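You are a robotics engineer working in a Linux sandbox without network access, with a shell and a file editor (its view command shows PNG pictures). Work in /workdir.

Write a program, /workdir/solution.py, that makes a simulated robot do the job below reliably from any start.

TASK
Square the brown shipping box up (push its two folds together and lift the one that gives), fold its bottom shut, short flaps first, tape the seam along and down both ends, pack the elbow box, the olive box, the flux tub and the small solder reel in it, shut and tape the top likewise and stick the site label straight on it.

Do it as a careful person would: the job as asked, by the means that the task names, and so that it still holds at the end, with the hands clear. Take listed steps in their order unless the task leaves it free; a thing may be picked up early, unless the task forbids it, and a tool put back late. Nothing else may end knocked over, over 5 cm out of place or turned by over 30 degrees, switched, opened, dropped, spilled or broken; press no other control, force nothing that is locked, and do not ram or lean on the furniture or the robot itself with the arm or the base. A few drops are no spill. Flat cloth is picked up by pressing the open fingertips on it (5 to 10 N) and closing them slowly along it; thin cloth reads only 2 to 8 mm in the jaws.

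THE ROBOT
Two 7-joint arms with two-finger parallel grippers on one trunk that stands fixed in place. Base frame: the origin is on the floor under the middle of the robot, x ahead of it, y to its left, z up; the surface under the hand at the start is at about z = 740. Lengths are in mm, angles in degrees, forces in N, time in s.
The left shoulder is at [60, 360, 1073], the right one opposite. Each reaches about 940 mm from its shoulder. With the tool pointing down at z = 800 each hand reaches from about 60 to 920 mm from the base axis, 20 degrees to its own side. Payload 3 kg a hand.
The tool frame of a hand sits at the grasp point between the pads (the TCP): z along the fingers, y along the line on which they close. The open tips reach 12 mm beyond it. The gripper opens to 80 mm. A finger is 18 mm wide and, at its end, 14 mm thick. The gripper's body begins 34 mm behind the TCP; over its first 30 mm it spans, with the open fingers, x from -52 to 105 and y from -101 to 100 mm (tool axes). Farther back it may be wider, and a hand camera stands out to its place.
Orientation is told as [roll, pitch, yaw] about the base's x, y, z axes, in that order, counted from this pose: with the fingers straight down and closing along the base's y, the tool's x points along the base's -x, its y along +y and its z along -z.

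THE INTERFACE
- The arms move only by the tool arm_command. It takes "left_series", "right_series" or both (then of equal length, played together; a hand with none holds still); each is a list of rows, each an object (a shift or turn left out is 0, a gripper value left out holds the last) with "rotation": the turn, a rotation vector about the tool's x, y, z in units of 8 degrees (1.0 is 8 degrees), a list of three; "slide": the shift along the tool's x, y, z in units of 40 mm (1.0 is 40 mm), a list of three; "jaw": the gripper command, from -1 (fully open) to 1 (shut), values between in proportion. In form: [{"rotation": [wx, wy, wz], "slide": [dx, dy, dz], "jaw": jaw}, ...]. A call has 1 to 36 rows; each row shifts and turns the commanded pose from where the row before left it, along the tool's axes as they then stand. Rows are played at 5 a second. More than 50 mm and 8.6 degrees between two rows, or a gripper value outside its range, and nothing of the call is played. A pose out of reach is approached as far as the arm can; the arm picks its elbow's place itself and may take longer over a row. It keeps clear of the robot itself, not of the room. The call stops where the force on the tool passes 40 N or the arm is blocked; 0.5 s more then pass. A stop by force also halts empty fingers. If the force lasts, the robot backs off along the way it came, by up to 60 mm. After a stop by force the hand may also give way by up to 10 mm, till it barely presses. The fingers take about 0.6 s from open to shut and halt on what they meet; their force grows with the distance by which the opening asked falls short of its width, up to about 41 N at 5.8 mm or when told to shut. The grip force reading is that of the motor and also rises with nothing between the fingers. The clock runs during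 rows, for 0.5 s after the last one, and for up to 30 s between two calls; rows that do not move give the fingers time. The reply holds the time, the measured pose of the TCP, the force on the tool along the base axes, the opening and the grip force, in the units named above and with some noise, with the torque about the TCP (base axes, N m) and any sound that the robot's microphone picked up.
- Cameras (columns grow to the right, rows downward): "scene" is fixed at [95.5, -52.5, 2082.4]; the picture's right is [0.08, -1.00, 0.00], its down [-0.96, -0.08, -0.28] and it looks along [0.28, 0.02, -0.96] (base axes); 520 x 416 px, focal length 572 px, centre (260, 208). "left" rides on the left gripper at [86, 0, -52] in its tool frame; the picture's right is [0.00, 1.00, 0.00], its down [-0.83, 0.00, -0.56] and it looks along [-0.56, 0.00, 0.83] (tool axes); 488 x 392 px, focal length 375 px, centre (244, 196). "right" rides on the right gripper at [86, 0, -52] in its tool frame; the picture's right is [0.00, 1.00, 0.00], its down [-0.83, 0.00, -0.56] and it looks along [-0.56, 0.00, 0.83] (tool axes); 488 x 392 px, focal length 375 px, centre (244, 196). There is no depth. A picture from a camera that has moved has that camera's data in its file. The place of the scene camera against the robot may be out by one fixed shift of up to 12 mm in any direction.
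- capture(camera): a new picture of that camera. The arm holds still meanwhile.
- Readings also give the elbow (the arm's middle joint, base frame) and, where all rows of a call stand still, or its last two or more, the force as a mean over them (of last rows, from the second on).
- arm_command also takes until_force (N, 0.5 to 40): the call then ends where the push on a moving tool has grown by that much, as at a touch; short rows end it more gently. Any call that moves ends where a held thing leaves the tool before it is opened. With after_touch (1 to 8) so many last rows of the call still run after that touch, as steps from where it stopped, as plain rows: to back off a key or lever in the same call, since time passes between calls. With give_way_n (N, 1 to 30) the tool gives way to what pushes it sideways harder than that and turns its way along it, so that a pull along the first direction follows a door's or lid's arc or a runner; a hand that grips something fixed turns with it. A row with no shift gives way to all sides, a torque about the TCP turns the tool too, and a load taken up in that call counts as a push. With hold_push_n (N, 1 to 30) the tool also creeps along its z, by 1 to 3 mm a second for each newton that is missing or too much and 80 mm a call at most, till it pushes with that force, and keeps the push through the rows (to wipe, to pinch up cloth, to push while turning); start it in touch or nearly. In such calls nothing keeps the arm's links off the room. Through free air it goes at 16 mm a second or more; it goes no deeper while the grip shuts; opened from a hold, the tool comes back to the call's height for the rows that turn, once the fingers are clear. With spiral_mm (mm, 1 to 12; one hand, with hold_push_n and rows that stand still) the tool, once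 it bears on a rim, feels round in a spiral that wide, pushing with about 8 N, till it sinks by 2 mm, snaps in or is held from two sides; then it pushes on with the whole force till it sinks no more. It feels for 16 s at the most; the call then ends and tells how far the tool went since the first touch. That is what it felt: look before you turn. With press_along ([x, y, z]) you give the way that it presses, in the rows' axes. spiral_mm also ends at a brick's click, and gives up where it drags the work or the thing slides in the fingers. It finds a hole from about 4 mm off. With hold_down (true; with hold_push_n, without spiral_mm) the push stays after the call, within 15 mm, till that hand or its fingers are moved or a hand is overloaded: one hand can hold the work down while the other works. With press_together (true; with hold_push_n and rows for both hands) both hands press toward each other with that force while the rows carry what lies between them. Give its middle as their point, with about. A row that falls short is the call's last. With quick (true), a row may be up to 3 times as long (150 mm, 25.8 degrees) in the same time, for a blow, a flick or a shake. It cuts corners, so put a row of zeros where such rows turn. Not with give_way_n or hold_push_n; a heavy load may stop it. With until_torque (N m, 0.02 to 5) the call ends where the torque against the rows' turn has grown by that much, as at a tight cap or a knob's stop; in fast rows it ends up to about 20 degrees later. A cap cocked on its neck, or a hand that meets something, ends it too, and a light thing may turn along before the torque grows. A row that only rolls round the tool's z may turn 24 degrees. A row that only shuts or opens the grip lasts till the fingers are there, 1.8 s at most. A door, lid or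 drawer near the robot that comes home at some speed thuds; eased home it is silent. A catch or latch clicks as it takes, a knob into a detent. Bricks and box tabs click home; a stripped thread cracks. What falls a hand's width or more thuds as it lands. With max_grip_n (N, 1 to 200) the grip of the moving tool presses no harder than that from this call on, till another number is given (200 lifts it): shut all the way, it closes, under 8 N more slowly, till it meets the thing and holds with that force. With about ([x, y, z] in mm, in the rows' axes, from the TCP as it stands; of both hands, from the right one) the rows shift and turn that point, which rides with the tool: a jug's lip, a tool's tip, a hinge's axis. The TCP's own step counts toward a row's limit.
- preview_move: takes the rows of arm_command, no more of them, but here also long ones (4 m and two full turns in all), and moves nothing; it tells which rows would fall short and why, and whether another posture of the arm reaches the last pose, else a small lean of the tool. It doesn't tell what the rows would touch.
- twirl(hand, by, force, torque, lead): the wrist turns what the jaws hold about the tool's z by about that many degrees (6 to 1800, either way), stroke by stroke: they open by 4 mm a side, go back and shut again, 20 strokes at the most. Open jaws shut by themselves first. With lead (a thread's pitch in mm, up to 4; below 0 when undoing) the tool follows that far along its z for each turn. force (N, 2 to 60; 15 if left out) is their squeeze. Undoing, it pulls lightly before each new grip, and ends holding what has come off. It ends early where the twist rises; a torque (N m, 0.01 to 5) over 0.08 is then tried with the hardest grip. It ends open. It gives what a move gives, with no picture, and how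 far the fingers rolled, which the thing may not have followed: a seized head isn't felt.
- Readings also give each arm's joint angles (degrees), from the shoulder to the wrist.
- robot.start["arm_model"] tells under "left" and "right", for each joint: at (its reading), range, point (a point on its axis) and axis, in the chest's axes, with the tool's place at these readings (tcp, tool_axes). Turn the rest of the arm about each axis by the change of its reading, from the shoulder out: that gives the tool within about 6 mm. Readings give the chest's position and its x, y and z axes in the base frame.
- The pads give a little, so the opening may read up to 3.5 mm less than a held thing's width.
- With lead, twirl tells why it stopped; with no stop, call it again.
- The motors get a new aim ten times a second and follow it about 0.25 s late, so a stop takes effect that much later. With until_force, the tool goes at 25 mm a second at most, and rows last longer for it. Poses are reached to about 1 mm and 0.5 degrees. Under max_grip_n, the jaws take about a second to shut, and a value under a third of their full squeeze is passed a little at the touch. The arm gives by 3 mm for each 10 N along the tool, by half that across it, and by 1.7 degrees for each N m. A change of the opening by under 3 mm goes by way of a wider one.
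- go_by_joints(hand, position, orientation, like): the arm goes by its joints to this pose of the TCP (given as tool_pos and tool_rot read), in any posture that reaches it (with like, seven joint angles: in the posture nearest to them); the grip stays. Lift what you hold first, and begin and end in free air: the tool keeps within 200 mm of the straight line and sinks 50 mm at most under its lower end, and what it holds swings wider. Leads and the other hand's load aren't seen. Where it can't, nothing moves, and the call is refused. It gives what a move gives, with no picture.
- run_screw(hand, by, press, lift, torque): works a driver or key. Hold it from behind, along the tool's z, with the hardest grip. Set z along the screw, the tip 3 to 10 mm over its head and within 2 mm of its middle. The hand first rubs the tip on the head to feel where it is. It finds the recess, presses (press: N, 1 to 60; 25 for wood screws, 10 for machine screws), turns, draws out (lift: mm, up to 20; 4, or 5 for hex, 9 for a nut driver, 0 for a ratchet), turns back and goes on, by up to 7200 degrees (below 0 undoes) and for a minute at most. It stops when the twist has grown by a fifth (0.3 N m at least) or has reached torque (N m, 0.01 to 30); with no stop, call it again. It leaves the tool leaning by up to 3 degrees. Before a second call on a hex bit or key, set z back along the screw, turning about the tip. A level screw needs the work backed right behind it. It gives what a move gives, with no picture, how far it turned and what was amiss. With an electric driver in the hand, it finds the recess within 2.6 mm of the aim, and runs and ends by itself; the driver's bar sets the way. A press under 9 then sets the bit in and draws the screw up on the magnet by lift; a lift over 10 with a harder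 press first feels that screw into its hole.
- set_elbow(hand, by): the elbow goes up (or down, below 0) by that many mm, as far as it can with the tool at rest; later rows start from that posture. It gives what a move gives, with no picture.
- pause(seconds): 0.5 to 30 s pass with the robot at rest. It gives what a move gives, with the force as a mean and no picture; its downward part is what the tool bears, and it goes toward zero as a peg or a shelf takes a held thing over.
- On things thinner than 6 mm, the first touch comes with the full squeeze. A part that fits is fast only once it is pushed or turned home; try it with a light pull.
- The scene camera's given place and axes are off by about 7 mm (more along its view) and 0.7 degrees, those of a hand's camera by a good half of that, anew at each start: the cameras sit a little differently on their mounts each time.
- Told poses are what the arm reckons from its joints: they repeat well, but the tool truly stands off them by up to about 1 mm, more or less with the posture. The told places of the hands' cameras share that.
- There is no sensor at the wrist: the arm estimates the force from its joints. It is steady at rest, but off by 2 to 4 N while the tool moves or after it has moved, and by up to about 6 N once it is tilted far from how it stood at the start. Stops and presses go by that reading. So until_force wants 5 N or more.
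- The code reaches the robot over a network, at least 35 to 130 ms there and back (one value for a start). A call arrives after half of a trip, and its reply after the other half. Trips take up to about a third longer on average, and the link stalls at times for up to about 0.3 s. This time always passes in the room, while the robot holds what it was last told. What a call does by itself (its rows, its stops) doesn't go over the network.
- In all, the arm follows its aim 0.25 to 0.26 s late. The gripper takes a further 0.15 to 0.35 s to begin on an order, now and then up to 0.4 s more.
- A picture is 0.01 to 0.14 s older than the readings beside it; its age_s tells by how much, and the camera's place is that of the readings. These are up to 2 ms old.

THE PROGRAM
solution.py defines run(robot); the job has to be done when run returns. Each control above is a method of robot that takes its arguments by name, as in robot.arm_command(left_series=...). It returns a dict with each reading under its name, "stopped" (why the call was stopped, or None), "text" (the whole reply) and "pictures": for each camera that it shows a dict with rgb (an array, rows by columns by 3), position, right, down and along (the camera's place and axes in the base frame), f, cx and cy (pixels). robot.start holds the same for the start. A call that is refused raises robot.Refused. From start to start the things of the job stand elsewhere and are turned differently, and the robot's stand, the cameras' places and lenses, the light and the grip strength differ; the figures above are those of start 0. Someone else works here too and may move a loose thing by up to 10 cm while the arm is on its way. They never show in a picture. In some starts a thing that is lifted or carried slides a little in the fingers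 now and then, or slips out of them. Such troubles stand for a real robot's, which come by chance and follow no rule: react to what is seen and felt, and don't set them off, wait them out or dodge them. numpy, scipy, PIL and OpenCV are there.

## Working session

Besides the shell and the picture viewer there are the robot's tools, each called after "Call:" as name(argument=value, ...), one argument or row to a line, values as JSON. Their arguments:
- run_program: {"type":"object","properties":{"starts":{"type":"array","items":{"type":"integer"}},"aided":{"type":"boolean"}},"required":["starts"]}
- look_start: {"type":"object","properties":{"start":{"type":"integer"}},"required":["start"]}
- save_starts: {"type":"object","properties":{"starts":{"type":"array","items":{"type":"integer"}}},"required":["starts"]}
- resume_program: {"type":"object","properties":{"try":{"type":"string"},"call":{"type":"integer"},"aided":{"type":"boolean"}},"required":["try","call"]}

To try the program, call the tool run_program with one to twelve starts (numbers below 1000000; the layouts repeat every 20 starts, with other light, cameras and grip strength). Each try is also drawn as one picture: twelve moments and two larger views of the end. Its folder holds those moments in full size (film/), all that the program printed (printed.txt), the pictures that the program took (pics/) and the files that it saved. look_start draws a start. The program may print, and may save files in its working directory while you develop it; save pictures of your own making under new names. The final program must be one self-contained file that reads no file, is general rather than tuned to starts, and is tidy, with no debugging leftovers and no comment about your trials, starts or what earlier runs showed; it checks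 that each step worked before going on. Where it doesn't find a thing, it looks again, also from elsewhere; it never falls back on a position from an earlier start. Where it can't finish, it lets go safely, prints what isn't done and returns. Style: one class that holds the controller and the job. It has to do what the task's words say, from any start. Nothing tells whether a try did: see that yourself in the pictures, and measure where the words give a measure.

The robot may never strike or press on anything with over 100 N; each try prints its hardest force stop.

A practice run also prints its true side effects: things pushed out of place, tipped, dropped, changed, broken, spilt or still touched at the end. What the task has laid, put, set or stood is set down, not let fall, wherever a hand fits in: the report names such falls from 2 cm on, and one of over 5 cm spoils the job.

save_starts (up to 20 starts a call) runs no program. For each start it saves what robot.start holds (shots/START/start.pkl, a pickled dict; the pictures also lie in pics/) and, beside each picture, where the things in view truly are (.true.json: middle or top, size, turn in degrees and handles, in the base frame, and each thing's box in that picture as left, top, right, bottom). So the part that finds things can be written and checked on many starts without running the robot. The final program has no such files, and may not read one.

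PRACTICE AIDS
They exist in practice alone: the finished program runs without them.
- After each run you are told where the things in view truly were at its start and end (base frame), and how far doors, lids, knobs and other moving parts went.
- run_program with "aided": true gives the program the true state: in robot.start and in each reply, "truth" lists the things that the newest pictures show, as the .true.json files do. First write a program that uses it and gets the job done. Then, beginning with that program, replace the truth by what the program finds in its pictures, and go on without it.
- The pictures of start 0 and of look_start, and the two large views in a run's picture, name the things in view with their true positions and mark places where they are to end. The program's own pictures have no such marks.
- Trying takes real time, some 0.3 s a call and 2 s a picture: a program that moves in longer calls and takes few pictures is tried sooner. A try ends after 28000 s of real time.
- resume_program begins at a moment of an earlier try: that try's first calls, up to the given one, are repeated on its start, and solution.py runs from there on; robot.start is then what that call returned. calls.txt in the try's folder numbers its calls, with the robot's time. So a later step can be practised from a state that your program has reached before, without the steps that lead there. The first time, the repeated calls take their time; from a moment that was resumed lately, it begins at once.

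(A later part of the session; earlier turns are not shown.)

```bash
cd /workdir && for s in 103 115 119; do echo $s; sed -n '/tape_seam:1054/,$p' runs/092_start$s/log.txt | cut -c1-150 | head -20; done; grep -n -A22 'def end_tape' dev_ctx9/p3.py
```

```text
103
[120 tape_seam:1054] roller [116.   6. -18.] [110.3  12.8  -1.7] 21.9 [0.9 1.2 9.6] [0.2 0.  0.4] rip, rip
[123 end_tape:1059] roller [142.1  11.  -18. ] [143.3  10.6  -2.1] 21.9 [ 0.2  0.7 -4.1] [-1.2  2.2 12.7] 
[124 end_tape:1060] roller [146.1   2.  -82. ] [146.    0.3  -0.4] 22.3 [ 0.5 -2.5 -2.9] [-0.8  1.6 12.3] rip
[125 bear_on_wall:1409]    wall (-9, 3) [146.5  -8.3] pry 1.1 [ 0.9 -2.3 -3.1] 
[126 bear_on_wall:1409]    wall (-9, 3) [144.3  -9.1] pry 1.1 [ 1.  -3.2 -4. ] 
[127 bear_on_wall:1409]    wall (-9, 3) [141.6  -9.1] pry 1.1 [ 0.4 -3.3 -2.2] 
[128 bear_on_wall:1409]    wall (-9, 3) [141.2  -9. ] pry 1.1 [ 0.6 -7.  -1.8] 
[129 bear_on_wall:1409]    wall (-9, 3) [139.6 -11.2] pry 1.1 [ -0.9 -10.9  -1.6] 
[130 bear_on_wall:1409]    wall (-9, 3) [139.4 -13.3] pry 1.9 [ -1.3 -11.8  -1.7] 
[131 bear_on_wall:1409]    wall (-9, 3) [138.8 -15.6] pry 3.3 [ -0.2 -12.6  -0.2] 
[132 bear_on_wall:1409]    wall (-9, 3) [137.4 -22.5] pry 6.7 [-0.9 -6.3 -3.3] rip
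[133 bear_on_wall:1409]    wall (-28, 1) [138.7 -35. ] pry 8.9 [-0.9 -4.3 -3.3] 
[134 bear_on_wall:1409]    wall (-45.0, 2) [137.5 -46.1] pry 9.4 [-0.2 -3.6 -3.4] rip
[135 end_tape:1065] roller [129.5 -45.  -41. ] [128.6 -44.7   0. ] 25.3 [ 1.8 -2.  -3.8] [-1.1  3.7 11.9] 
[136 end_tape:1066] heard: snap
[136 end_tape:1066] roller [202.5 -45.  -37. ] [202.4 -44.2   0.3] 25.3 [ 1.7  0.4 -3.6] [-1.2  4.5 11.9] snap
[137 run_tape:1087] roller [256.1  20.  -20. ] [254.4  20.   -0. ] 22.9 [ 0.9 -1.2 -4.3] [-0.8  4.2 12.5] 
[141 put_gun_back:937] STOP stopped in row 8 (right hand): touch [ 448.2  299.1 1151.1] [ 595.8 -605.7 1010.6]
[147] found box [ 492.9 -152.9   -3.7] 0
DONE
115
[125 tape_seam:1054] roller [115.1   6.  -18. ] [108.1  11.8   2.5] 22.2 [-0.6  1.2  7.9] [-1.  -0.6  0.5] rip, rip
[128 end_tape:1059] roller [142.1  11.  -18. ] [143.7  11.    1.4] 22.2 [-0.6  1.5 -2.6] [-0.4 -1.2 12.7] 
[129 end_tape:1060] roller [146.1   2.  -82. ] [144.1   1.7  -0.2] 23.0 [ 0.3  1.9 -3.1] [-0.3 -3.8 12.2] 
[130 bear_on_wall:1409]    wall (-9, 3) [148.9  -8.4] pry 3.3 [-0.7  0.4 -3.2] 
[131 bear_on_wall:1409]    wall (-9, 3) [145.4  -8.7] pry 3.3 [-2.8  2.1 -3.3] rip
[132 bear_on_wall:1409]    wall (-28, 1) [144.1 -28.2] pry 3.3 [-0.6  0.3 -2.3] 
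[133 bear_on_wall:1409]    wall (-45.0, 2) [143.5 -49.8] pry 4.4 [-0.8 -0.1 -2.4] rip
[134 end_tape:1065] roller [135.5 -45.  -41. ] [131.9 -43.2   0.1] 24.2 [-0.2 -0.4 -2.6] [-2.  -2.2 12.8] 
[135 end_tape:1066] heard: snap
[135 end_tape:1066] roller [208.5 -45.  -37. ] [204.9 -43.8   0.8] 24.2 [ 1.   0.1 -4.5] [-1.1 -1.  12.3] snap
[136 run_tape:1087] roller [256.1  20.  -20. ] [255.9  20.   -1.1] 23.8 [-1.  -0.4 -2.7] [-1.6 -1.5 11.9] 
[140 put_gun_back:937] STOP stopped in row 7 (right hand): touch [ 448.1  299.5 1150.3] [ 527.3 -655.4 1015.9]
[146] found box [ 490.7 -164.8   -2.9] 0
DONE
119
[128 tape_seam:1054] roller [117.9   6.  -18. ] [109.5  11.5   0.5] 22.1 [0.3 1.9 6.1] [-0.8  1.4 -2.2] rip
[131 end_tape:1059] roller [142.1  11.  -18. ] [142.1   9.8  -0.4] 22.1 [ 0.6  1.  -4.3] [-2.1  0.5 12.4] rip
[132 end_tape:1060] roller [146.1   2.  -82. ] [144.9  -0.3  -0.3] 22.7 [ 0.8  0.6 -1.7] [ 0.6  0.2 11.2] 
[133 bear_on_wall:1409]    wall (-9, 3) [146.7  -6.6] pry 2.2 [ 1.4  0.3 -2.4] 
[134 bear_on_wall:1409]    wall (-9, 3) [147.  -15.1] pry 3.6 [ 0.  -0.2 -3.3] rip
[135 bear_on_wall:1409]    wall (-28, 1) [145.  -27.7] pry 3.6 [ 1.4 -1.1 -1.4] rip
[136 bear_on_wall:1409]    wall (-45.0, 2) [144.9 -48.6] pry 4.4 [ 0.3  0.2 -2.7] rip
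[137 end_tape:1065] roller [136.9 -45.  -41. ] [135.8 -45.4   0.8] 23.8 [ 0.1 -0.7 -5.6] [-0.4 -0.3 11.5] 
[138 end_tape:1066] heard: snap
[138 end_tape:1066] roller [209.9 -45.  -37. ] [208.7 -45.    0.1] 23.8 [ 0.1 -0.7 -3.4] [-0.1  0.5 12.3] snap
[139 run_tape:1087] roller [256.1  20.  -20. ] [255.7  19.6  -1.4] 23.2 [ 0.6 -2.  -3.3] [-0.1 -1.3 11.2] 
[143 put_gun_back:937] STOP stopped in row 8 (right hand): touch [ 451.5  299.3 1151.7] [ 620.5 -625.5 1014.9]
[149] found box [ 489.9 -167.3   -3.7] 0
DONE
211:    def end_tape(self, top):
212-        """Rolls the tape over the right edge and down the wall, and cuts it by raising the gun's handle."""
213-        wall = ROLLER_ON_WALL
214-        self.roll(top, (112, 7, END_LEAN), step=10, turn=4, pressing=True)
215-        on_top = self.force('right')[2]
216-        for beyond in (10, 20):
217-            self.roll(top, (wall + beyond, 2, END_LEAN), step=4, pressing=True)
218-            if self.force('right')[2] < on_top - 1:
219-                break
220-        else:
221-            raise Trouble('the tape gun did not get off the top')
222-        self.stick_on_wall(top, 1, -9, 3)
223-        self.bear_on_wall(top, 1, -28, 1)
224-        self.stick_on_wall(top, 1, -TAIL, 2)
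225-        wall = self.roller_place(top, 1)[0]
226-        self.roll(top, (wall - 8, -TAIL, -41), step=6, turn=3, pressing=True)
227-        self.roll(top, (wall + 65, -TAIL, -37), step=10, pressing=True)
228-
229-    def run_tape(self, top):
230-        """Rolls the tape up the left wall, along the seam and down the right wall, and cuts it there."""
231-        ready = self.on_roller(top, 350, 110, 0, 25)
232-        self.move(right=[(np.append((self.pose('right')[0][:2] + ready[0][:2]) / 2, 1230), self.aim['right'][1]), ready])
233-        self.travel(left=self.on_seam(top, 70, 110), height=top + 130, gap=80)
```

```bash
cd /workdir && for s in 102 110 116 118; do echo $s; grep -A12 -m1 'tape_seam:.*roller \[1' runs/089_start$s/log.txt | cut -c1-150 ; done; ls runs/089_start102; ls runs/092_start112/film
```

```text
102
[113 tape_seam:995] roller [117.   6. -18.] [110.5  11.8   0.2] 22.2 [3.2 3.4 5.8] [-0.3 -0.9  0.7] rip, rip
[116 end_tape:1000] roller [113.   7. -82.] [113.7   6.8  -0.8] 22.2 [ 5.2  0.5 -1.3] [-0.8  0.5 14.5] rip, rip
[117 end_tape:1003] roller [146.1   2.  -82. ] [149.5  -7.4  -1.3] 22.2 [ 6.3 -0.2 -4.6] [-0.5  0.3 13.7] snap, rip
[118 bear_on_wall:1333]    wall (-9, 3) [148.2  -0.8] pry 0.8 [ 4.5  0.5 -5.6] 
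[119 bear_on_wall:1333]    wall (-9, 3) [145.4  -9.4] pry 0.8 [ 4.5 -0.2 -4.8] rip
[120 bear_on_wall:1333]    wall (-28, 1) [143.4 -26.7] pry 0.8 [ 6.6 -0.8 -6. ] rip
[121 bear_on_wall:1333]    wall (-45.0, 2) [143.2 -48.8] pry 1.7 [ 4.9 -0.2 -4.4] rip
[122 end_tape:1012] roller [135.2 -45.  -41. ] [136.3 -44.9   0.4] 23.4 [ 4.2  1.3 -5. ] [-0.3  0.9 13.4] 
[123 end_tape:1013] heard: snap
[123 end_tape:1013] roller [208.2 -45.  -37. ] [209.  -45.   -1.5] 23.4 [ 3.7  0.1 -4.8] [-0.2  0.8 13.7] snap
[124 run_tape:1032] roller [256.1  20.  -20. ] [255.   20.    0.5] 23.4 [ 0.  -1.8 -3.9] [-0.5 -1.2 13.4] 
[128 put_gun_back:895] STOP stopped in row 7 (right hand): touch [ 449.2  300.3 1149.7] [ 582.  -528.5 1013.5]
[134] found box [ 487.8 -156.    -5.3] 0
110
[111 tape_seam:995] roller [117.9   6.  -18. ] [112.6  12.    1.1] 22.1 [-0.8  1.4  5.5] [ 0.7 -0.8 -0.4] rip, rip
[114 end_tape:1000] roller [113.   7. -82.] [114.    8.6  -0.1] 22.1 [-0.4  0.3  0.5] [ 0.7  0.5 13. ] rip
[115 end_tape:1003] roller [146.1   2.  -82. ] [147.1   0.5  -0. ] 22.3 [-1.   0.  -2.7] [ 0.4  1.3 15.1] snap, rip
[116 bear_on_wall:1333]    wall (-9, 3) [148.1  -5.1] pry 1.4 [ 0.6  0.4 -3.4] 
[117 bear_on_wall:1333]    wall (-9, 3) [145.4  -9.7] pry 1.4 [-0.3  1.8 -3.5] 
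[118 bear_on_wall:1333]    wall (-9, 3) [143.1 -12.4] pry 2.2 [ 0.3  0.1 -3.7] 
[119 bear_on_wall:1333]    wall (-9, 3) [142.2 -14.2] pry 3.3 [ 0.6  0.8 -2.7] 
[120 bear_on_wall:1333]    wall (-9, 3) [143.2 -21.5] pry 6.1 [ 0.3  0.9 -4. ] rip
[121 bear_on_wall:1333]    wall (-28, 1) [143.5 -30.6] pry 6.7 [-1.   1.4 -4.2] 
[122 bear_on_wall:1333]    wall (-45.0, 2) [143.3 -48.4] pry 7.5 [ 0.3  1.1 -3.1] 
[123 bear_on_wall:1333]    wall (-45.0, 2) [144.  -51.3] pry 8.9 [-0.7  0.3 -2.9] 
[124 bear_on_wall:1333]    wall (-45.0, 2) [143.5 -47.2] pry 9.4 [ 0.7  0.1 -3.8] 
[125 bear_on_wall:1333]    wall (-45.0, 2) [144.2 -51.3] pry 10.8 [ 1.5  0.6 -3.1] 
116
[98 tape_seam:995] roller [115.6   6.  -18. ] [109.2  13.    1.5] 21.9 [-0.1  1.9  9.1] [ 2.5 -1.7  2.2] rip, rip
[101 end_tape:1000] roller [113.   7. -82.] [114.    5.7   0.4] 22.1 [ 2.6  2.3 -3.5] [ 0.8  3.4 16.7] rip, rip
[102 end_tape:1003] roller [146.1   2.  -82. ] [149.5  -4.9   1. ] 21.9 [ 1.3  3.3 -4.4] [ 1.1  1.7 16.2] 
[103 end_tape:1003] roller [156.1   2.  -82. ] [157.8   0.1   1.3] 21.9 [ 1.6  3.1 -6.1] [ 3.   0.2 16.3] 
[104 bear_on_wall:956] heard: snap
[104 bear_on_wall:1333]    wall (-9, 3) [156.5  -7.3] pry 0.0 [ 2.6  3.6 -4.6] snap
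[105 bear_on_wall:1333]    wall (-9, 3) [153.2  -8.1] pry 0.0 [ 2.4  4.  -5.8] 
[106 bear_on_wall:1333]    wall (-9, 3) [150.  -10.2] pry 0.0 [ 2.6  3.1 -6.6] 
[107 bear_on_wall:1333]    wall (-9, 3) [147.2  -9.3] pry 0.0 [ 2.6  2.9 -5.9] 
[108 bear_on_wall:956] STOP stopped in row 5 (left hand): the force on the tool passed its limit at 40 N (the readings are from after the  [499.8 -70.
TROUBLE [108] stopped in row 5 (left hand): the force on the tool passed its limit at 40 N (the readings are from after the  tape_bottom:1065 tape:105
[112 travel:297] heard: snap
[113 put_gun_back:895] STOP stopped in row 8 (right hand): touch [ 503.1    4.5 1073.6] [ 646.9 -609.8 1006.7]
118
[113 tape_seam:995] roller [116.7   6.  -18. ] [110.   12.3  -0.3] 21.9 [-0.2  0.9  5.4] [-1.2 -1.6  0.9] rip, rip
[116 end_tape:1000] roller [113.   7. -82.] [114.7   6.6  -0.5] 22.3 [ 0.3 -0.7 -2.6] [-1.6  0.9 15.1] rip, rip
[117 end_tape:1003] roller [146.1   2.  -82. ] [149.2  -2.   -0.4] 22.3 [-2.4 -1.  -8.2] [-2.9  0.9 15. ] snap, rip
[118 bear_on_wall:1333]    wall (-9, 3) [149.1  -5. ] pry 1.1 [-0.8  0.  -8.3] 
[119 bear_on_wall:1333]    wall (-9, 3) [145.7  -8.6] pry 1.1 [-0.1  0.2 -7. ] 
[120 bear_on_wall:1333]    wall (-9, 3) [143.2  -9.6] pry 1.1 [-1.2 -0.9 -9.5] 
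[121 bear_on_wall:1333]    wall (-9, 3) [140.2  -8.9] pry 1.1 [ 0.  -1.2 -6.9] rip
[122 bear_on_wall:1333]    wall (-28, 1) [140.2 -31.8] pry 1.9 [-0.5 -1.5 -8. ] 
[123 bear_on_wall:1333]    wall (-45.0, 2) [140.4 -51.1] pry 3.3 [ 0.8 -0.6 -6.7] rip
[124 end_tape:1012] roller [132.4 -45.  -41. ] [133.9 -44.2  -1.3] 23.5 [-1.2 -1.6 -7.7] [-0.8  0.6 13.6] 
[125 end_tape:1013] heard: snap
[125 end_tape:1013] roller [205.4 -45.  -37. ] [207.8 -44.3  -2.1] 23.5 [-0.9  1.  -4.3] [ 0.5  1.4 13. ] snap
[126 run_tape:1032] roller [256.1  20.  -20. ] [254.8  20.6   1.9] 23.1 [-1.9 -1.  -7.1] [ 1.5 -0.1 11.1] 
calls.txt
film
film.png
log.txt
pics
printed.txt
solution.py
state0.pkl
state1.pkl
state10.pkl
state11.pkl
state12.pkl
state13.pkl
state14.pkl
state15.pkl
state16.pkl
state2.pkl
state3.pkl
state4.pkl
state5.pkl
state6.pkl
state7.pkl
state8.pkl
state9.pkl
00_0s.png
01_31s.png
02_50s.png
03_76s.png
04_114s.png
05_139s.png
06_176s.png
07_211s.png
08_264s.png
09_339s.png
10_402s.png
11_483s.png
```

```bash
cd /workdir && sed -n '/^\[188/,$p' runs/092_start116/log.txt | grep -v swing | cut -c1-140 | sed 's/  */ /g' | head -90; ls runs/092_start116/pics | tail -12
```

```text
[188 sight_gun:1388] gun reach 265.7 [-23.9 32.5 262.8] grip 44.8
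[193 run_tape:1076] roller [-161.1 40. ] [-159.9 40.1 1.2] 21.9 [ 0.2 -0.8 -3.7] [-0.4 -1.1 3.5] 
[196 sight_gun:1388] gun reach None [-25.3 32.5 266.1] grip 44.5
[196 sight_seam:1390] seam [0. 0. 0.] true None [ 484.1 -152.8 -4.7]
[197 start_tape:1030] roller [-146.1 -45. 3. ] [-147.8 -46.6 0.8] 21.9 [-1.3 0.1 -4.1] [ 0.8 0.4 20.2] 
[198 start_tape:1031] roller [-128.1 -45. 3. ] [-132. -46. 1.] 21.9 [-1.4 0.6 -3.9] [ 1.7 0.7 22.6] rip
[199 bear_on_wall:1409] wall (-45.0, 6) [-138.9 -45.9] pry 0.0 [ 0. 3.5 -4.5] 
[200 bear_on_wall:1409] wall (-45.0, 6) [-136.5 -43.9] pry 0.0 [-0.1 4.7 -4.3] 
[201 bear_on_wall:1409] wall (-45.0, 6) [-134.1 -45.9] pry 0.6 [ 0.6 6.4 -4.3] 
[202 bear_on_wall:1409] wall (-45.0, 6) [-133.2 -45.6] pry 1.4 [ 0.1 5.3 -3.9] 
[203 bear_on_wall:1409] wall (-45.0, 6) [-132.1 -45.2] pry 2.2 [ 1. 6.7 -2.3] 
[204 bear_on_wall:1409] wall (-45.0, 6) [-133. -45.1] pry 3.6 [-0.7 6.4 -3. ] 
[205 bear_on_wall:1409] wall (-45.0, 6) [-131.3 -45.4] pry 4.4 [-0.3 7. -4.1] 
[206 bear_on_wall:1409] wall (-45.0, 6) [-132.3 -44.3] pry 5.8 [ 0. 5.9 -2.8] 
[207 bear_on_wall:1409] wall (-45.0, 6) [-130.7 -45.4] pry 6.7 [-0.3 7.4 -3.5] 
[208 bear_on_wall:1409] wall (-45.0, 6) [-132. -45.] pry 8.1 [ 0. 7.3 -3.7] 
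[209 bear_on_wall:1409] wall (-45.0, 6) [-134.3 -44.3] pry 9.7 [ 0.6 7.1 -3.4] 
[210 bear_on_wall:1409] wall (-45.0, 6) [-134.3 -43.9] pry 10.6 [ 0. 7.3 -2.7] 
[211 bear_on_wall:1409] wall (-45.0, 6) [-135.2 -44.3] pry 11.9 [ 0.3 7.5 -2.3] 
[212 bear_on_wall:1409] wall (-45.0, 6) [-135.1 -44.3] pry 13.3 [-0.7 6.6 -3.7] 
[213 bear_on_wall:1409] wall (-45.0, 6) [-133.9 -44.6] pry 14.2 [-1.2 7.2 -3.1] 
[214 bear_on_wall:1409] wall (-45.0, 6) [-138.2 -44.1] pry 16.4 [-0.4 9.1 -4.5] 
[215 bear_on_wall:1409] wall (-45.0, 6) [-137. -44.1] pry 17.2 [-0.4 8. -3.9] 
[216 bear_on_wall:1409] wall (-45.0, 6) [-138.8 -44.2] pry 18.6 [-1.2 8.3 -4.9] 
[217 bear_on_wall:1409] wall (-45.0, 6) [-140.9 -44. ] pry 20.3 [-0.2 9.1 -3.8] 
[218 bear_on_wall:1409] wall (-45.0, 6) [-141.9 -43.9] pry 21.7 [-0.7 7.9 -4.3] 
[219 bear_on_wall:1409] wall (-45.0, 6) [-144.5 -44. ] pry 23.1 [ 0.2 8.5 -5.5] 
[220 bear_on_wall:1409] wall (-45.0, 6) [-146.9 -44.5] pry 24.7 [-0.7 8.9 -4.8] 
TROUBLE [220] the tape does not stick tape_bottom:1137 tape:1130 run_tape:1080 start_tape:1033
[222 withdraw:345] heard: snap
[227 put_gun_back:937] STOP stopped in row 7 (right hand): touch [ 371.7 -145.3 1000.9] [ 659.1 -610.2 1009.7]
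[238] found box [ 483.1 -155.8 -5. ] 1
[246] found tape gun [ 606.5 -576.6 -14.1] 0
[249 still_there:1395] still match 0.75 gain 0.06 [ 3.2 -2. -0.3]
[255 take_gun:899] STOP stopped in row 10 (right hand): touch [ 450.6 300.2 1149.1] [ 672.1 -611.4 1019.3]
[257 sight_gun:1388] gun reach 266.7 [-19. 32.5 264.5] grip 44.5
[262 run_tape:1076] roller [-161.1 40. ] [-160.8 41.5 0.5] 21.9 [-2.1 0.3 -3.7] [ 1.4 -4.2 0.2] 
[265 sight_gun:1388] gun reach None [-19.8 32.5 267.4] grip 44.5
[265 sight_seam:1390] seam [0. 0. 0.] true None [ 483.1 -155.8 -5. ]
[266 start_tape:1030] roller [-146.1 -45. 3. ] [-147.8 -45.6 0.7] 21.9 [-1.1 0.5 -3.4] [ 1.6 0.7 18.5] 
[267 start_tape:1031] roller [-128.1 -45. 3. ] [-133.3 -45.7 0.3] 21.9 [ 0.1 2.1 -4.7] [ 2.2 1.6 18.5] 
[268 bear_on_wall:1409] wall (-45.0, 6) [-140.4 -44.4] pry 0.0 [ 0.1 4.1 -3.4] 
[269 bear_on_wall:1409] wall (-45.0, 6) [-137.5 -45.5] pry 0.0 [ 0.2 5.2 -3.4] rip
[270 bear_on_wall:1409] wall (-28, 5) [-135. -28.2] pry 0.6 [-0.4 4.4 -3.3] rip
[271 bear_on_wall:1409] wall (-6, 4) [-135.5 -6.9] pry 1.4 [-0.2 5.3 -4.5] rip
[272 start_tape:1037] roller [-131.5 30. ] [-132. 29.7 1.2] 21.9 [-0.2 0.3 -5. ] [ 2.7 -2. 20. ] 
[273 start_tape:1039] roller [-105.5 24. ] [-105.8 23.4 0.7] 21.9 [-0.3 0.2 -4.7] [ 3. -1.4 19.4] 
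[274 start_tape:1041] roller [-105.5 21. ] [-106.1 20.6 1.2] 21.9 [-0.5 -0.3 -3. ] [ 2.5 -1.9 19.3] 
[275 start_tape:1041] roller [-105.5 18. ] [-106.2 18. 1.6] 21.9 [-0.4 0. -3.5] [ 2.3 -1.8 19. ] 
[276 start_tape:1041] roller [-105.5 15. ] [-106.3 14.9 0.7] 21.9 [ 0.7 0.3 -2.8] [ 3.8 -2.5 18.1] 
[277 start_tape:1041] roller [-105.5 12. ] [-105.7 12.1 0.4] 21.9 [ 0. 0.4 -2.6] [ 3.7 -1.7 18. ] 
[278 start_tape:1041] roller [-105.5 9. ] [-105.9 11.8 0.6] 21.9 [-0.4 1.3 4.1] [ 4. -2. 17.6] rip
[279 start_tape:1041] roller [-105.5 6. ] [-106. 11.5 0.6] 21.9 [-0.4 1. 10.9] [ 4.2 -1.4 17.2] 
[281 tape_seam:1050] roller [ 60. 7. -15.] [54.7 13. 2.2] 21.9 [-0.3 1.6 8.5] [0.1 0.5 2.6] rip, rip, rip, rip
[282 tape_seam:1054] roller [115.6 6. -18. ] [107.3 13.1 1.6] 21.9 [-0.6 2.2 8.4] [ 1.4 -4.3 2.9] rip, rip
[285 end_tape:1059] roller [142.1 11. -18. ] [141.4 11.1 1.7] 21.9 [ 1. 1. -3.7] [ 1.1 2.5 15.7] 
[286 end_tape:1060] roller [146.1 2. -82. ] [146.5 0.3 0.1] 22.1 [ 2.6 2.9 -4.6] [ 1.4 2.2 16.9] rip
[287 bear_on_wall:1409] wall (-9, 3) [147.1 -9. ] pry 0.6 [ 2. 2.5 -5.7] 
[288 bear_on_wall:1409] wall (-9, 3) [144.1 -8.9] pry 0.6 [ 2.2 2.5 -5.4] 
[289 bear_on_wall:1409] wall (-9, 3) [142.8 -9.7] pry 0.6 [ 2.4 -1.3 -5.1] 
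[290 bear_on_wall:1409] wall (-9, 3) [142.3 -9.6] pry 0.6 [ 1.8 -4.5 -4.3] 
[291 bear_on_wall:1409] wall (-9, 3) [141.1 -10.5] pry 0.6 [ 1.6 -7.5 -4.3] 
[292 bear_on_wall:1409] wall (-9, 3) [140.5 -14.4] pry 1.4 [ 1.5 -9.2 -4.3] 
[293 bear_on_wall:1409] wall (-9, 3) [139.5 -12.8] pry 2.2 [ 1. -8.8 -5.1] 
[294 bear_on_wall:1409] wall (-9, 3) [124.2 7.7] pry 0.6 [ 2.5 1.9 -4.7] rip
[295 bear_on_wall:1409] wall (-28, 1) [120.5 -16.2] pry 1.4 [1.6 3. 2.7] 
[296 bear_on_wall:1409] wall (-45.0, 2) [125.1 -66.5] pry 6.7 [1.5 3. 4.2] 
[297 bear_on_wall:1409] wall (-45.0, 2) [122.5 -44.8] pry 4.4 [1.2 1.3 2.3] 
[298 bear_on_wall:1409] wall (-45.0, 2) [120.1 -44.5] pry 4.4 [1.7 3.5 1.6] rip
[299 end_tape:1065] roller [112.1 -45. -41. ] [100.7 -32.7 1.3] 26.7 [0.9 0.2 7.2] [-1.8 3.8 14.2] rip, rip
[300 end_tape:1066] roller [185.1 -45. -37. ] [171.4 -33.6 -0.2] 27.0 [0.3 1.7 6.3] [ 1.5 1.4 15.2] rip
[301 run_tape:1087] heard: snap
[301 run_tape:1087] roller [256.1 20. -20. ] [266.8 14.1 0.2] 22.1 [ 0.1 0.3 -3.1] [ 0.9 3.4 15.6] snap
[305 put_gun_back:937] STOP stopped in row 7 (right hand): touch [ 452.2 300.6 1149.1] [ 667.7 -610.2 1009.7]
[311] found box [ 484.8 -155.8 -4.8] 0
TROUBLE [317] the tape does not run the whole way tape_bottom:1137 tape:1134
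[324] found box [ 484.7 -155.7 -4.7] 1
[332] found tape gun [ 613.8 -574.9 -13.2] 0
[335 still_there:1395] still match 0.72 gain 0.08 [ 3.5 -2.6 -0.8]
[341 take_gun:899] STOP stopped in row 10 (right hand): touch [ 450.2 299.4 1150.4] [ 681. -608.3 1019.3]
[343 sight_gun:1388] gun reach 266.7 [-23.1 32.5 263.9] grip 44.4
[348 run_tape:1076] roller [-161.1 40. ] [-160.7 41.1 -1. ] 21.9 [ 0.7 -0.9 -2.7] [ 0.1 -0.7 1.7] 
[351 sight_gun:1388] gun reach None [-25.3 32.5 267.2] grip 44.7
[351 sight_seam:1390] seam [0. 0. 0.] true None [ 484.7 -155.7 -4.7]
[352 start_tape:1030] roller [-146.1 -45. 3. ] [-146.8 -45.1 1.9] 21.9 [ 0.5 -1.3 -3.8] [ 2.1 0.8 17.3] 
[353 start_tape:1031] roller [-128.1 -45. 3. ] [-133.4 -46.2 1.7] 21.9 [-0.3 2.2 -5.1] [ 2.3 -0.3 19.7] 
[354 bear_on_wall:1409] wall (-45.0, 6) [-140.1 -44.8] pry 0.0 [-0.9 3.3 -4.8] 
[355 bear_on_wall:1409] wall (-45.0, 6) [-137.3 -44.9] pry 0.0 [ 0.1 5.5 -4.4] rip
[356 bear_on_wall:1409] wall (-28, 5) [-135.9 -28.5] pry 0.6 [-0.2 4.9 -4.5] rip
[357 bear_on_wall:1409] wall (-6, 4) [-136.5 -5.8] pry 1.4 [-0.2 5.8 -5.3] rip
381_right.json
381_right.png
390_right.json
390_right.png
398_right.json
398_right.png
445_right.json
445_right.png
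449_left.json
449_left.png
451_right.json
451_right.png
```

```bash
cd /workdir && sed -n '44,52p' runs/092_start116/calls.txt | cut -c1-260; grep -h 'found box' runs/089_*/log.txt | awk '{print $1,$4,$5,$6,$7}' | head -0; for s in 101 102 103 108 110 112 113 114 115 116 118 119; do echo $s $(sed -n '/== 2/,/== 3/p' runs/089_start$s/log.txt | grep -m2 'found box\|swing left' | sed 's/.*found box//; s/.*\] \[/[/' ); done; cat dev/kin.py | head -60
```

```text
44 106.6 s capture
45 111.2 s go_by_joints
46 113.4 s go_by_joints
47 115.8 s arm_command
48 117.2 s set_elbow
49 118.4 s arm_command
50 120.2 s arm_command
51 121.4 s arm_command
52 123.1 s arm_command
101 [ 523.1 -270.6 -1. ] 0 [-38. 30. 87. 119. 141. 13. -58.]
102 [ 488.9 -176.3 -0.5] 0 [-69. 35. 110. 136. 135. 14. -56.]
103 [ 487.1 -251.1 0. ] 0 [-53. 23. 100. 129. 144. 18. -55.]
108 [ 487.2 -215. -0.3] 0 [-61. 31. 105. 132. 142. 15. -60.]
110 [ 488.3 -180.3 0.3] 0 [-69. 34. 110. 136. 138. 14. -59.]
112 [ 488.6 -187.5 -0. ] 0 [-67. 34. 109. 135. 139. 14. -58.]
113 [ 489.4 -206.5 -0.3] 0 [-62. 32. 106. 133. 140. 14. -59.]
114 [ 489.5 -141.2 0.1] 0 [-76. 40. 114. 140. 131. 12. -55.]
115 [ 484.4 -253.4 0.4] 0 [-52. 27. 99. 128. 150. 16. -65.]
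116 [ 489. -249.7 0.3] 0 [-55. 21. 102. 129. 143. 19. -53.]
118 [ 489.4 -145.4 0.2] 0 [-75. 39. 113. 139. 131. 12. -54.]
119 [ 490. -252.2 0.1] 0 [-52. 25. 99. 128. 146. 17. -58.]
import pickle, sys
sys.path.insert(0, '/workdir/dev')
from base import *
ST = pickle.load(open('/workdir/shots/0/start.pkl', 'rb'))
def rod(a, t):
    K = np.array([[0, -a[2], a[1]], [a[2], 0, -a[0]], [-a[1], a[0], 0]]); return np.eye(3) + math.sin(t) * K + (1 - math.cos(t)) * K @ K
class Arm:
    def __init__(s, h):
        m = ST['arm_model'][h]; s.at = np.array(m['at']); s.rng = np.array(m['range'])
        s.P = np.array(m['point']) + A(0, 0, 1073); s.Ax = np.array([unit(a) for a in m['axis']])
        s.tcp = np.array(m['tcp']) + A(0, 0, 1073); s.R = np.array(m['tool_axes']).T
    def fk(s, q):
        R = np.eye(3); t = np.zeros(3); P = []; Ax = []
        for i in range(7):
            p = R @ s.P[i] + t; a = R @ s.Ax[i]; P.append(p); Ax.append(a)
            Ri = rod(a, math.radians(q[i] - s.at[i])); R = Ri @ R; t = Ri @ (t - p) + p
        return R @ s.tcp + t, R @ s.R, np.array(P), np.array(Ax)
    def margin(s, q): return np.minimum(q - s.rng[:, 0], s.rng[:, 1] - q)
    def ik(s, p, R, q, it=40, null=1.0):
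        q = q.copy()
        for k in range(it):
            pt, Rt, P, Ax = s.fk(q)
            e = np.r_[(p - pt) / 300, Rot.from_matrix(R @ Rt.T).as_rotvec()]
            J = np.vstack([np.cross(Ax, pt - P).T / 300, Ax.T])
            Ji = J.T @ np.linalg.inv(J @ J.T + 1e-3 * np.eye(6))
            lo = q - s.rng[:, 0]; hi = s.rng[:, 1] - q
            g = np.exp(-lo / 12) - np.exp(-hi / 12)
            dq = Ji @ e + (np.eye(7) - Ji @ J) @ g * 0.15 * null * (k < it - 4)
            dq *= min(1, 0.3 / (abs(dq).max() + 1e-9))
            q = np.clip(q + np.degrees(dq), s.rng[:, 0] + 1, s.rng[:, 1] - 1)
        pt, Rt, P, Ax = s.fk(q)
        return q, np.linalg.norm(p - pt) + 5 * ang(R, Rt), P
    def track(s, poses, q, it=10):
        out = []
        for p, R in poses:
            q, e, P = s.ik(p, R, q, it); out.append((q, e, P))
        return out
def dense(ws, step=40, turn=10):
    out = [ws[0]]
    for (p0, R0_), (p1, R1) in zip(ws, ws[1:]):
        n = max(1, math.ceil(np.linalg.norm(p1 - p0) / step), math.ceil(ang(R0_, R1) / turn)); rv = Rot.from_matrix(R0_.T @ R1).as_rotvec()
        out += [(p0 + (p1 - p0) * i / n, R0_ @ Rot.from_rotvec(rv * i / n).as_matrix()) for i in range(1, n + 1)]
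    return out
LO = A(-164, -99, -164, 6, -164, -33, -209); HI = A(164, 99, 164, 174, 164, 179, 119)
def _rz(t):
    c, s, o = np.cos(t), np.sin(t), np.zeros_like(t); return np.stack([c, -s, o, s, c, o, o, o, o + 1], -1).reshape(-1, 3, 3)
def _ry(t):
    c, s, o = np.cos(t), np.sin(t), np.zeros_like(t); return np.stack([c, o, s, o, o + 1, o, -s, o, c], -1).reshape(-1, 3, 3)
def all_ik(h, p, R, step=1.0):
    """every posture (joints, elbow, wrist)"""
    if h == 'left':
        M = np.diag([1, -1, 1.0]); p = M @ p; R = M @ R @ M
    S = A(60, -360, 1073); q7 = np.radians(np.arange(LO[6], HI[6], step))
    R6 = R @ _rz(-q7); W = p - 207 * R[:, 2] + 88 * R6[:, :, 0]; w = W - S
    a, b = math.hypot(316, 82.5), math.hypot(384, 82.5)
    cg = ((w ** 2).sum(1) - a * a - b * b) / (2 * a * b); ok = abs(cg) < 1
    q4 = np.arccos(np.clip(cg, -1, 1)) + math.atan2(82.5, 316) + math.atan2(82.5, 384)
    w4 = _ry(-q4) @ A(82.5, 0, 316) + A(-82.5, 0, 384); w6 = np.einsum('nji,nj->ni', R6, w)
    s5 = -w6[:, 1] / w4[:, 0]; ok &= abs(s5) <= 1; s5 = np.clip(s5, -1, 1); out = []
    for q5 in (np.arcsin(s5), (2 * np.pi - np.arcsin(s5)) % (2 * np.pi) - np.pi):
```

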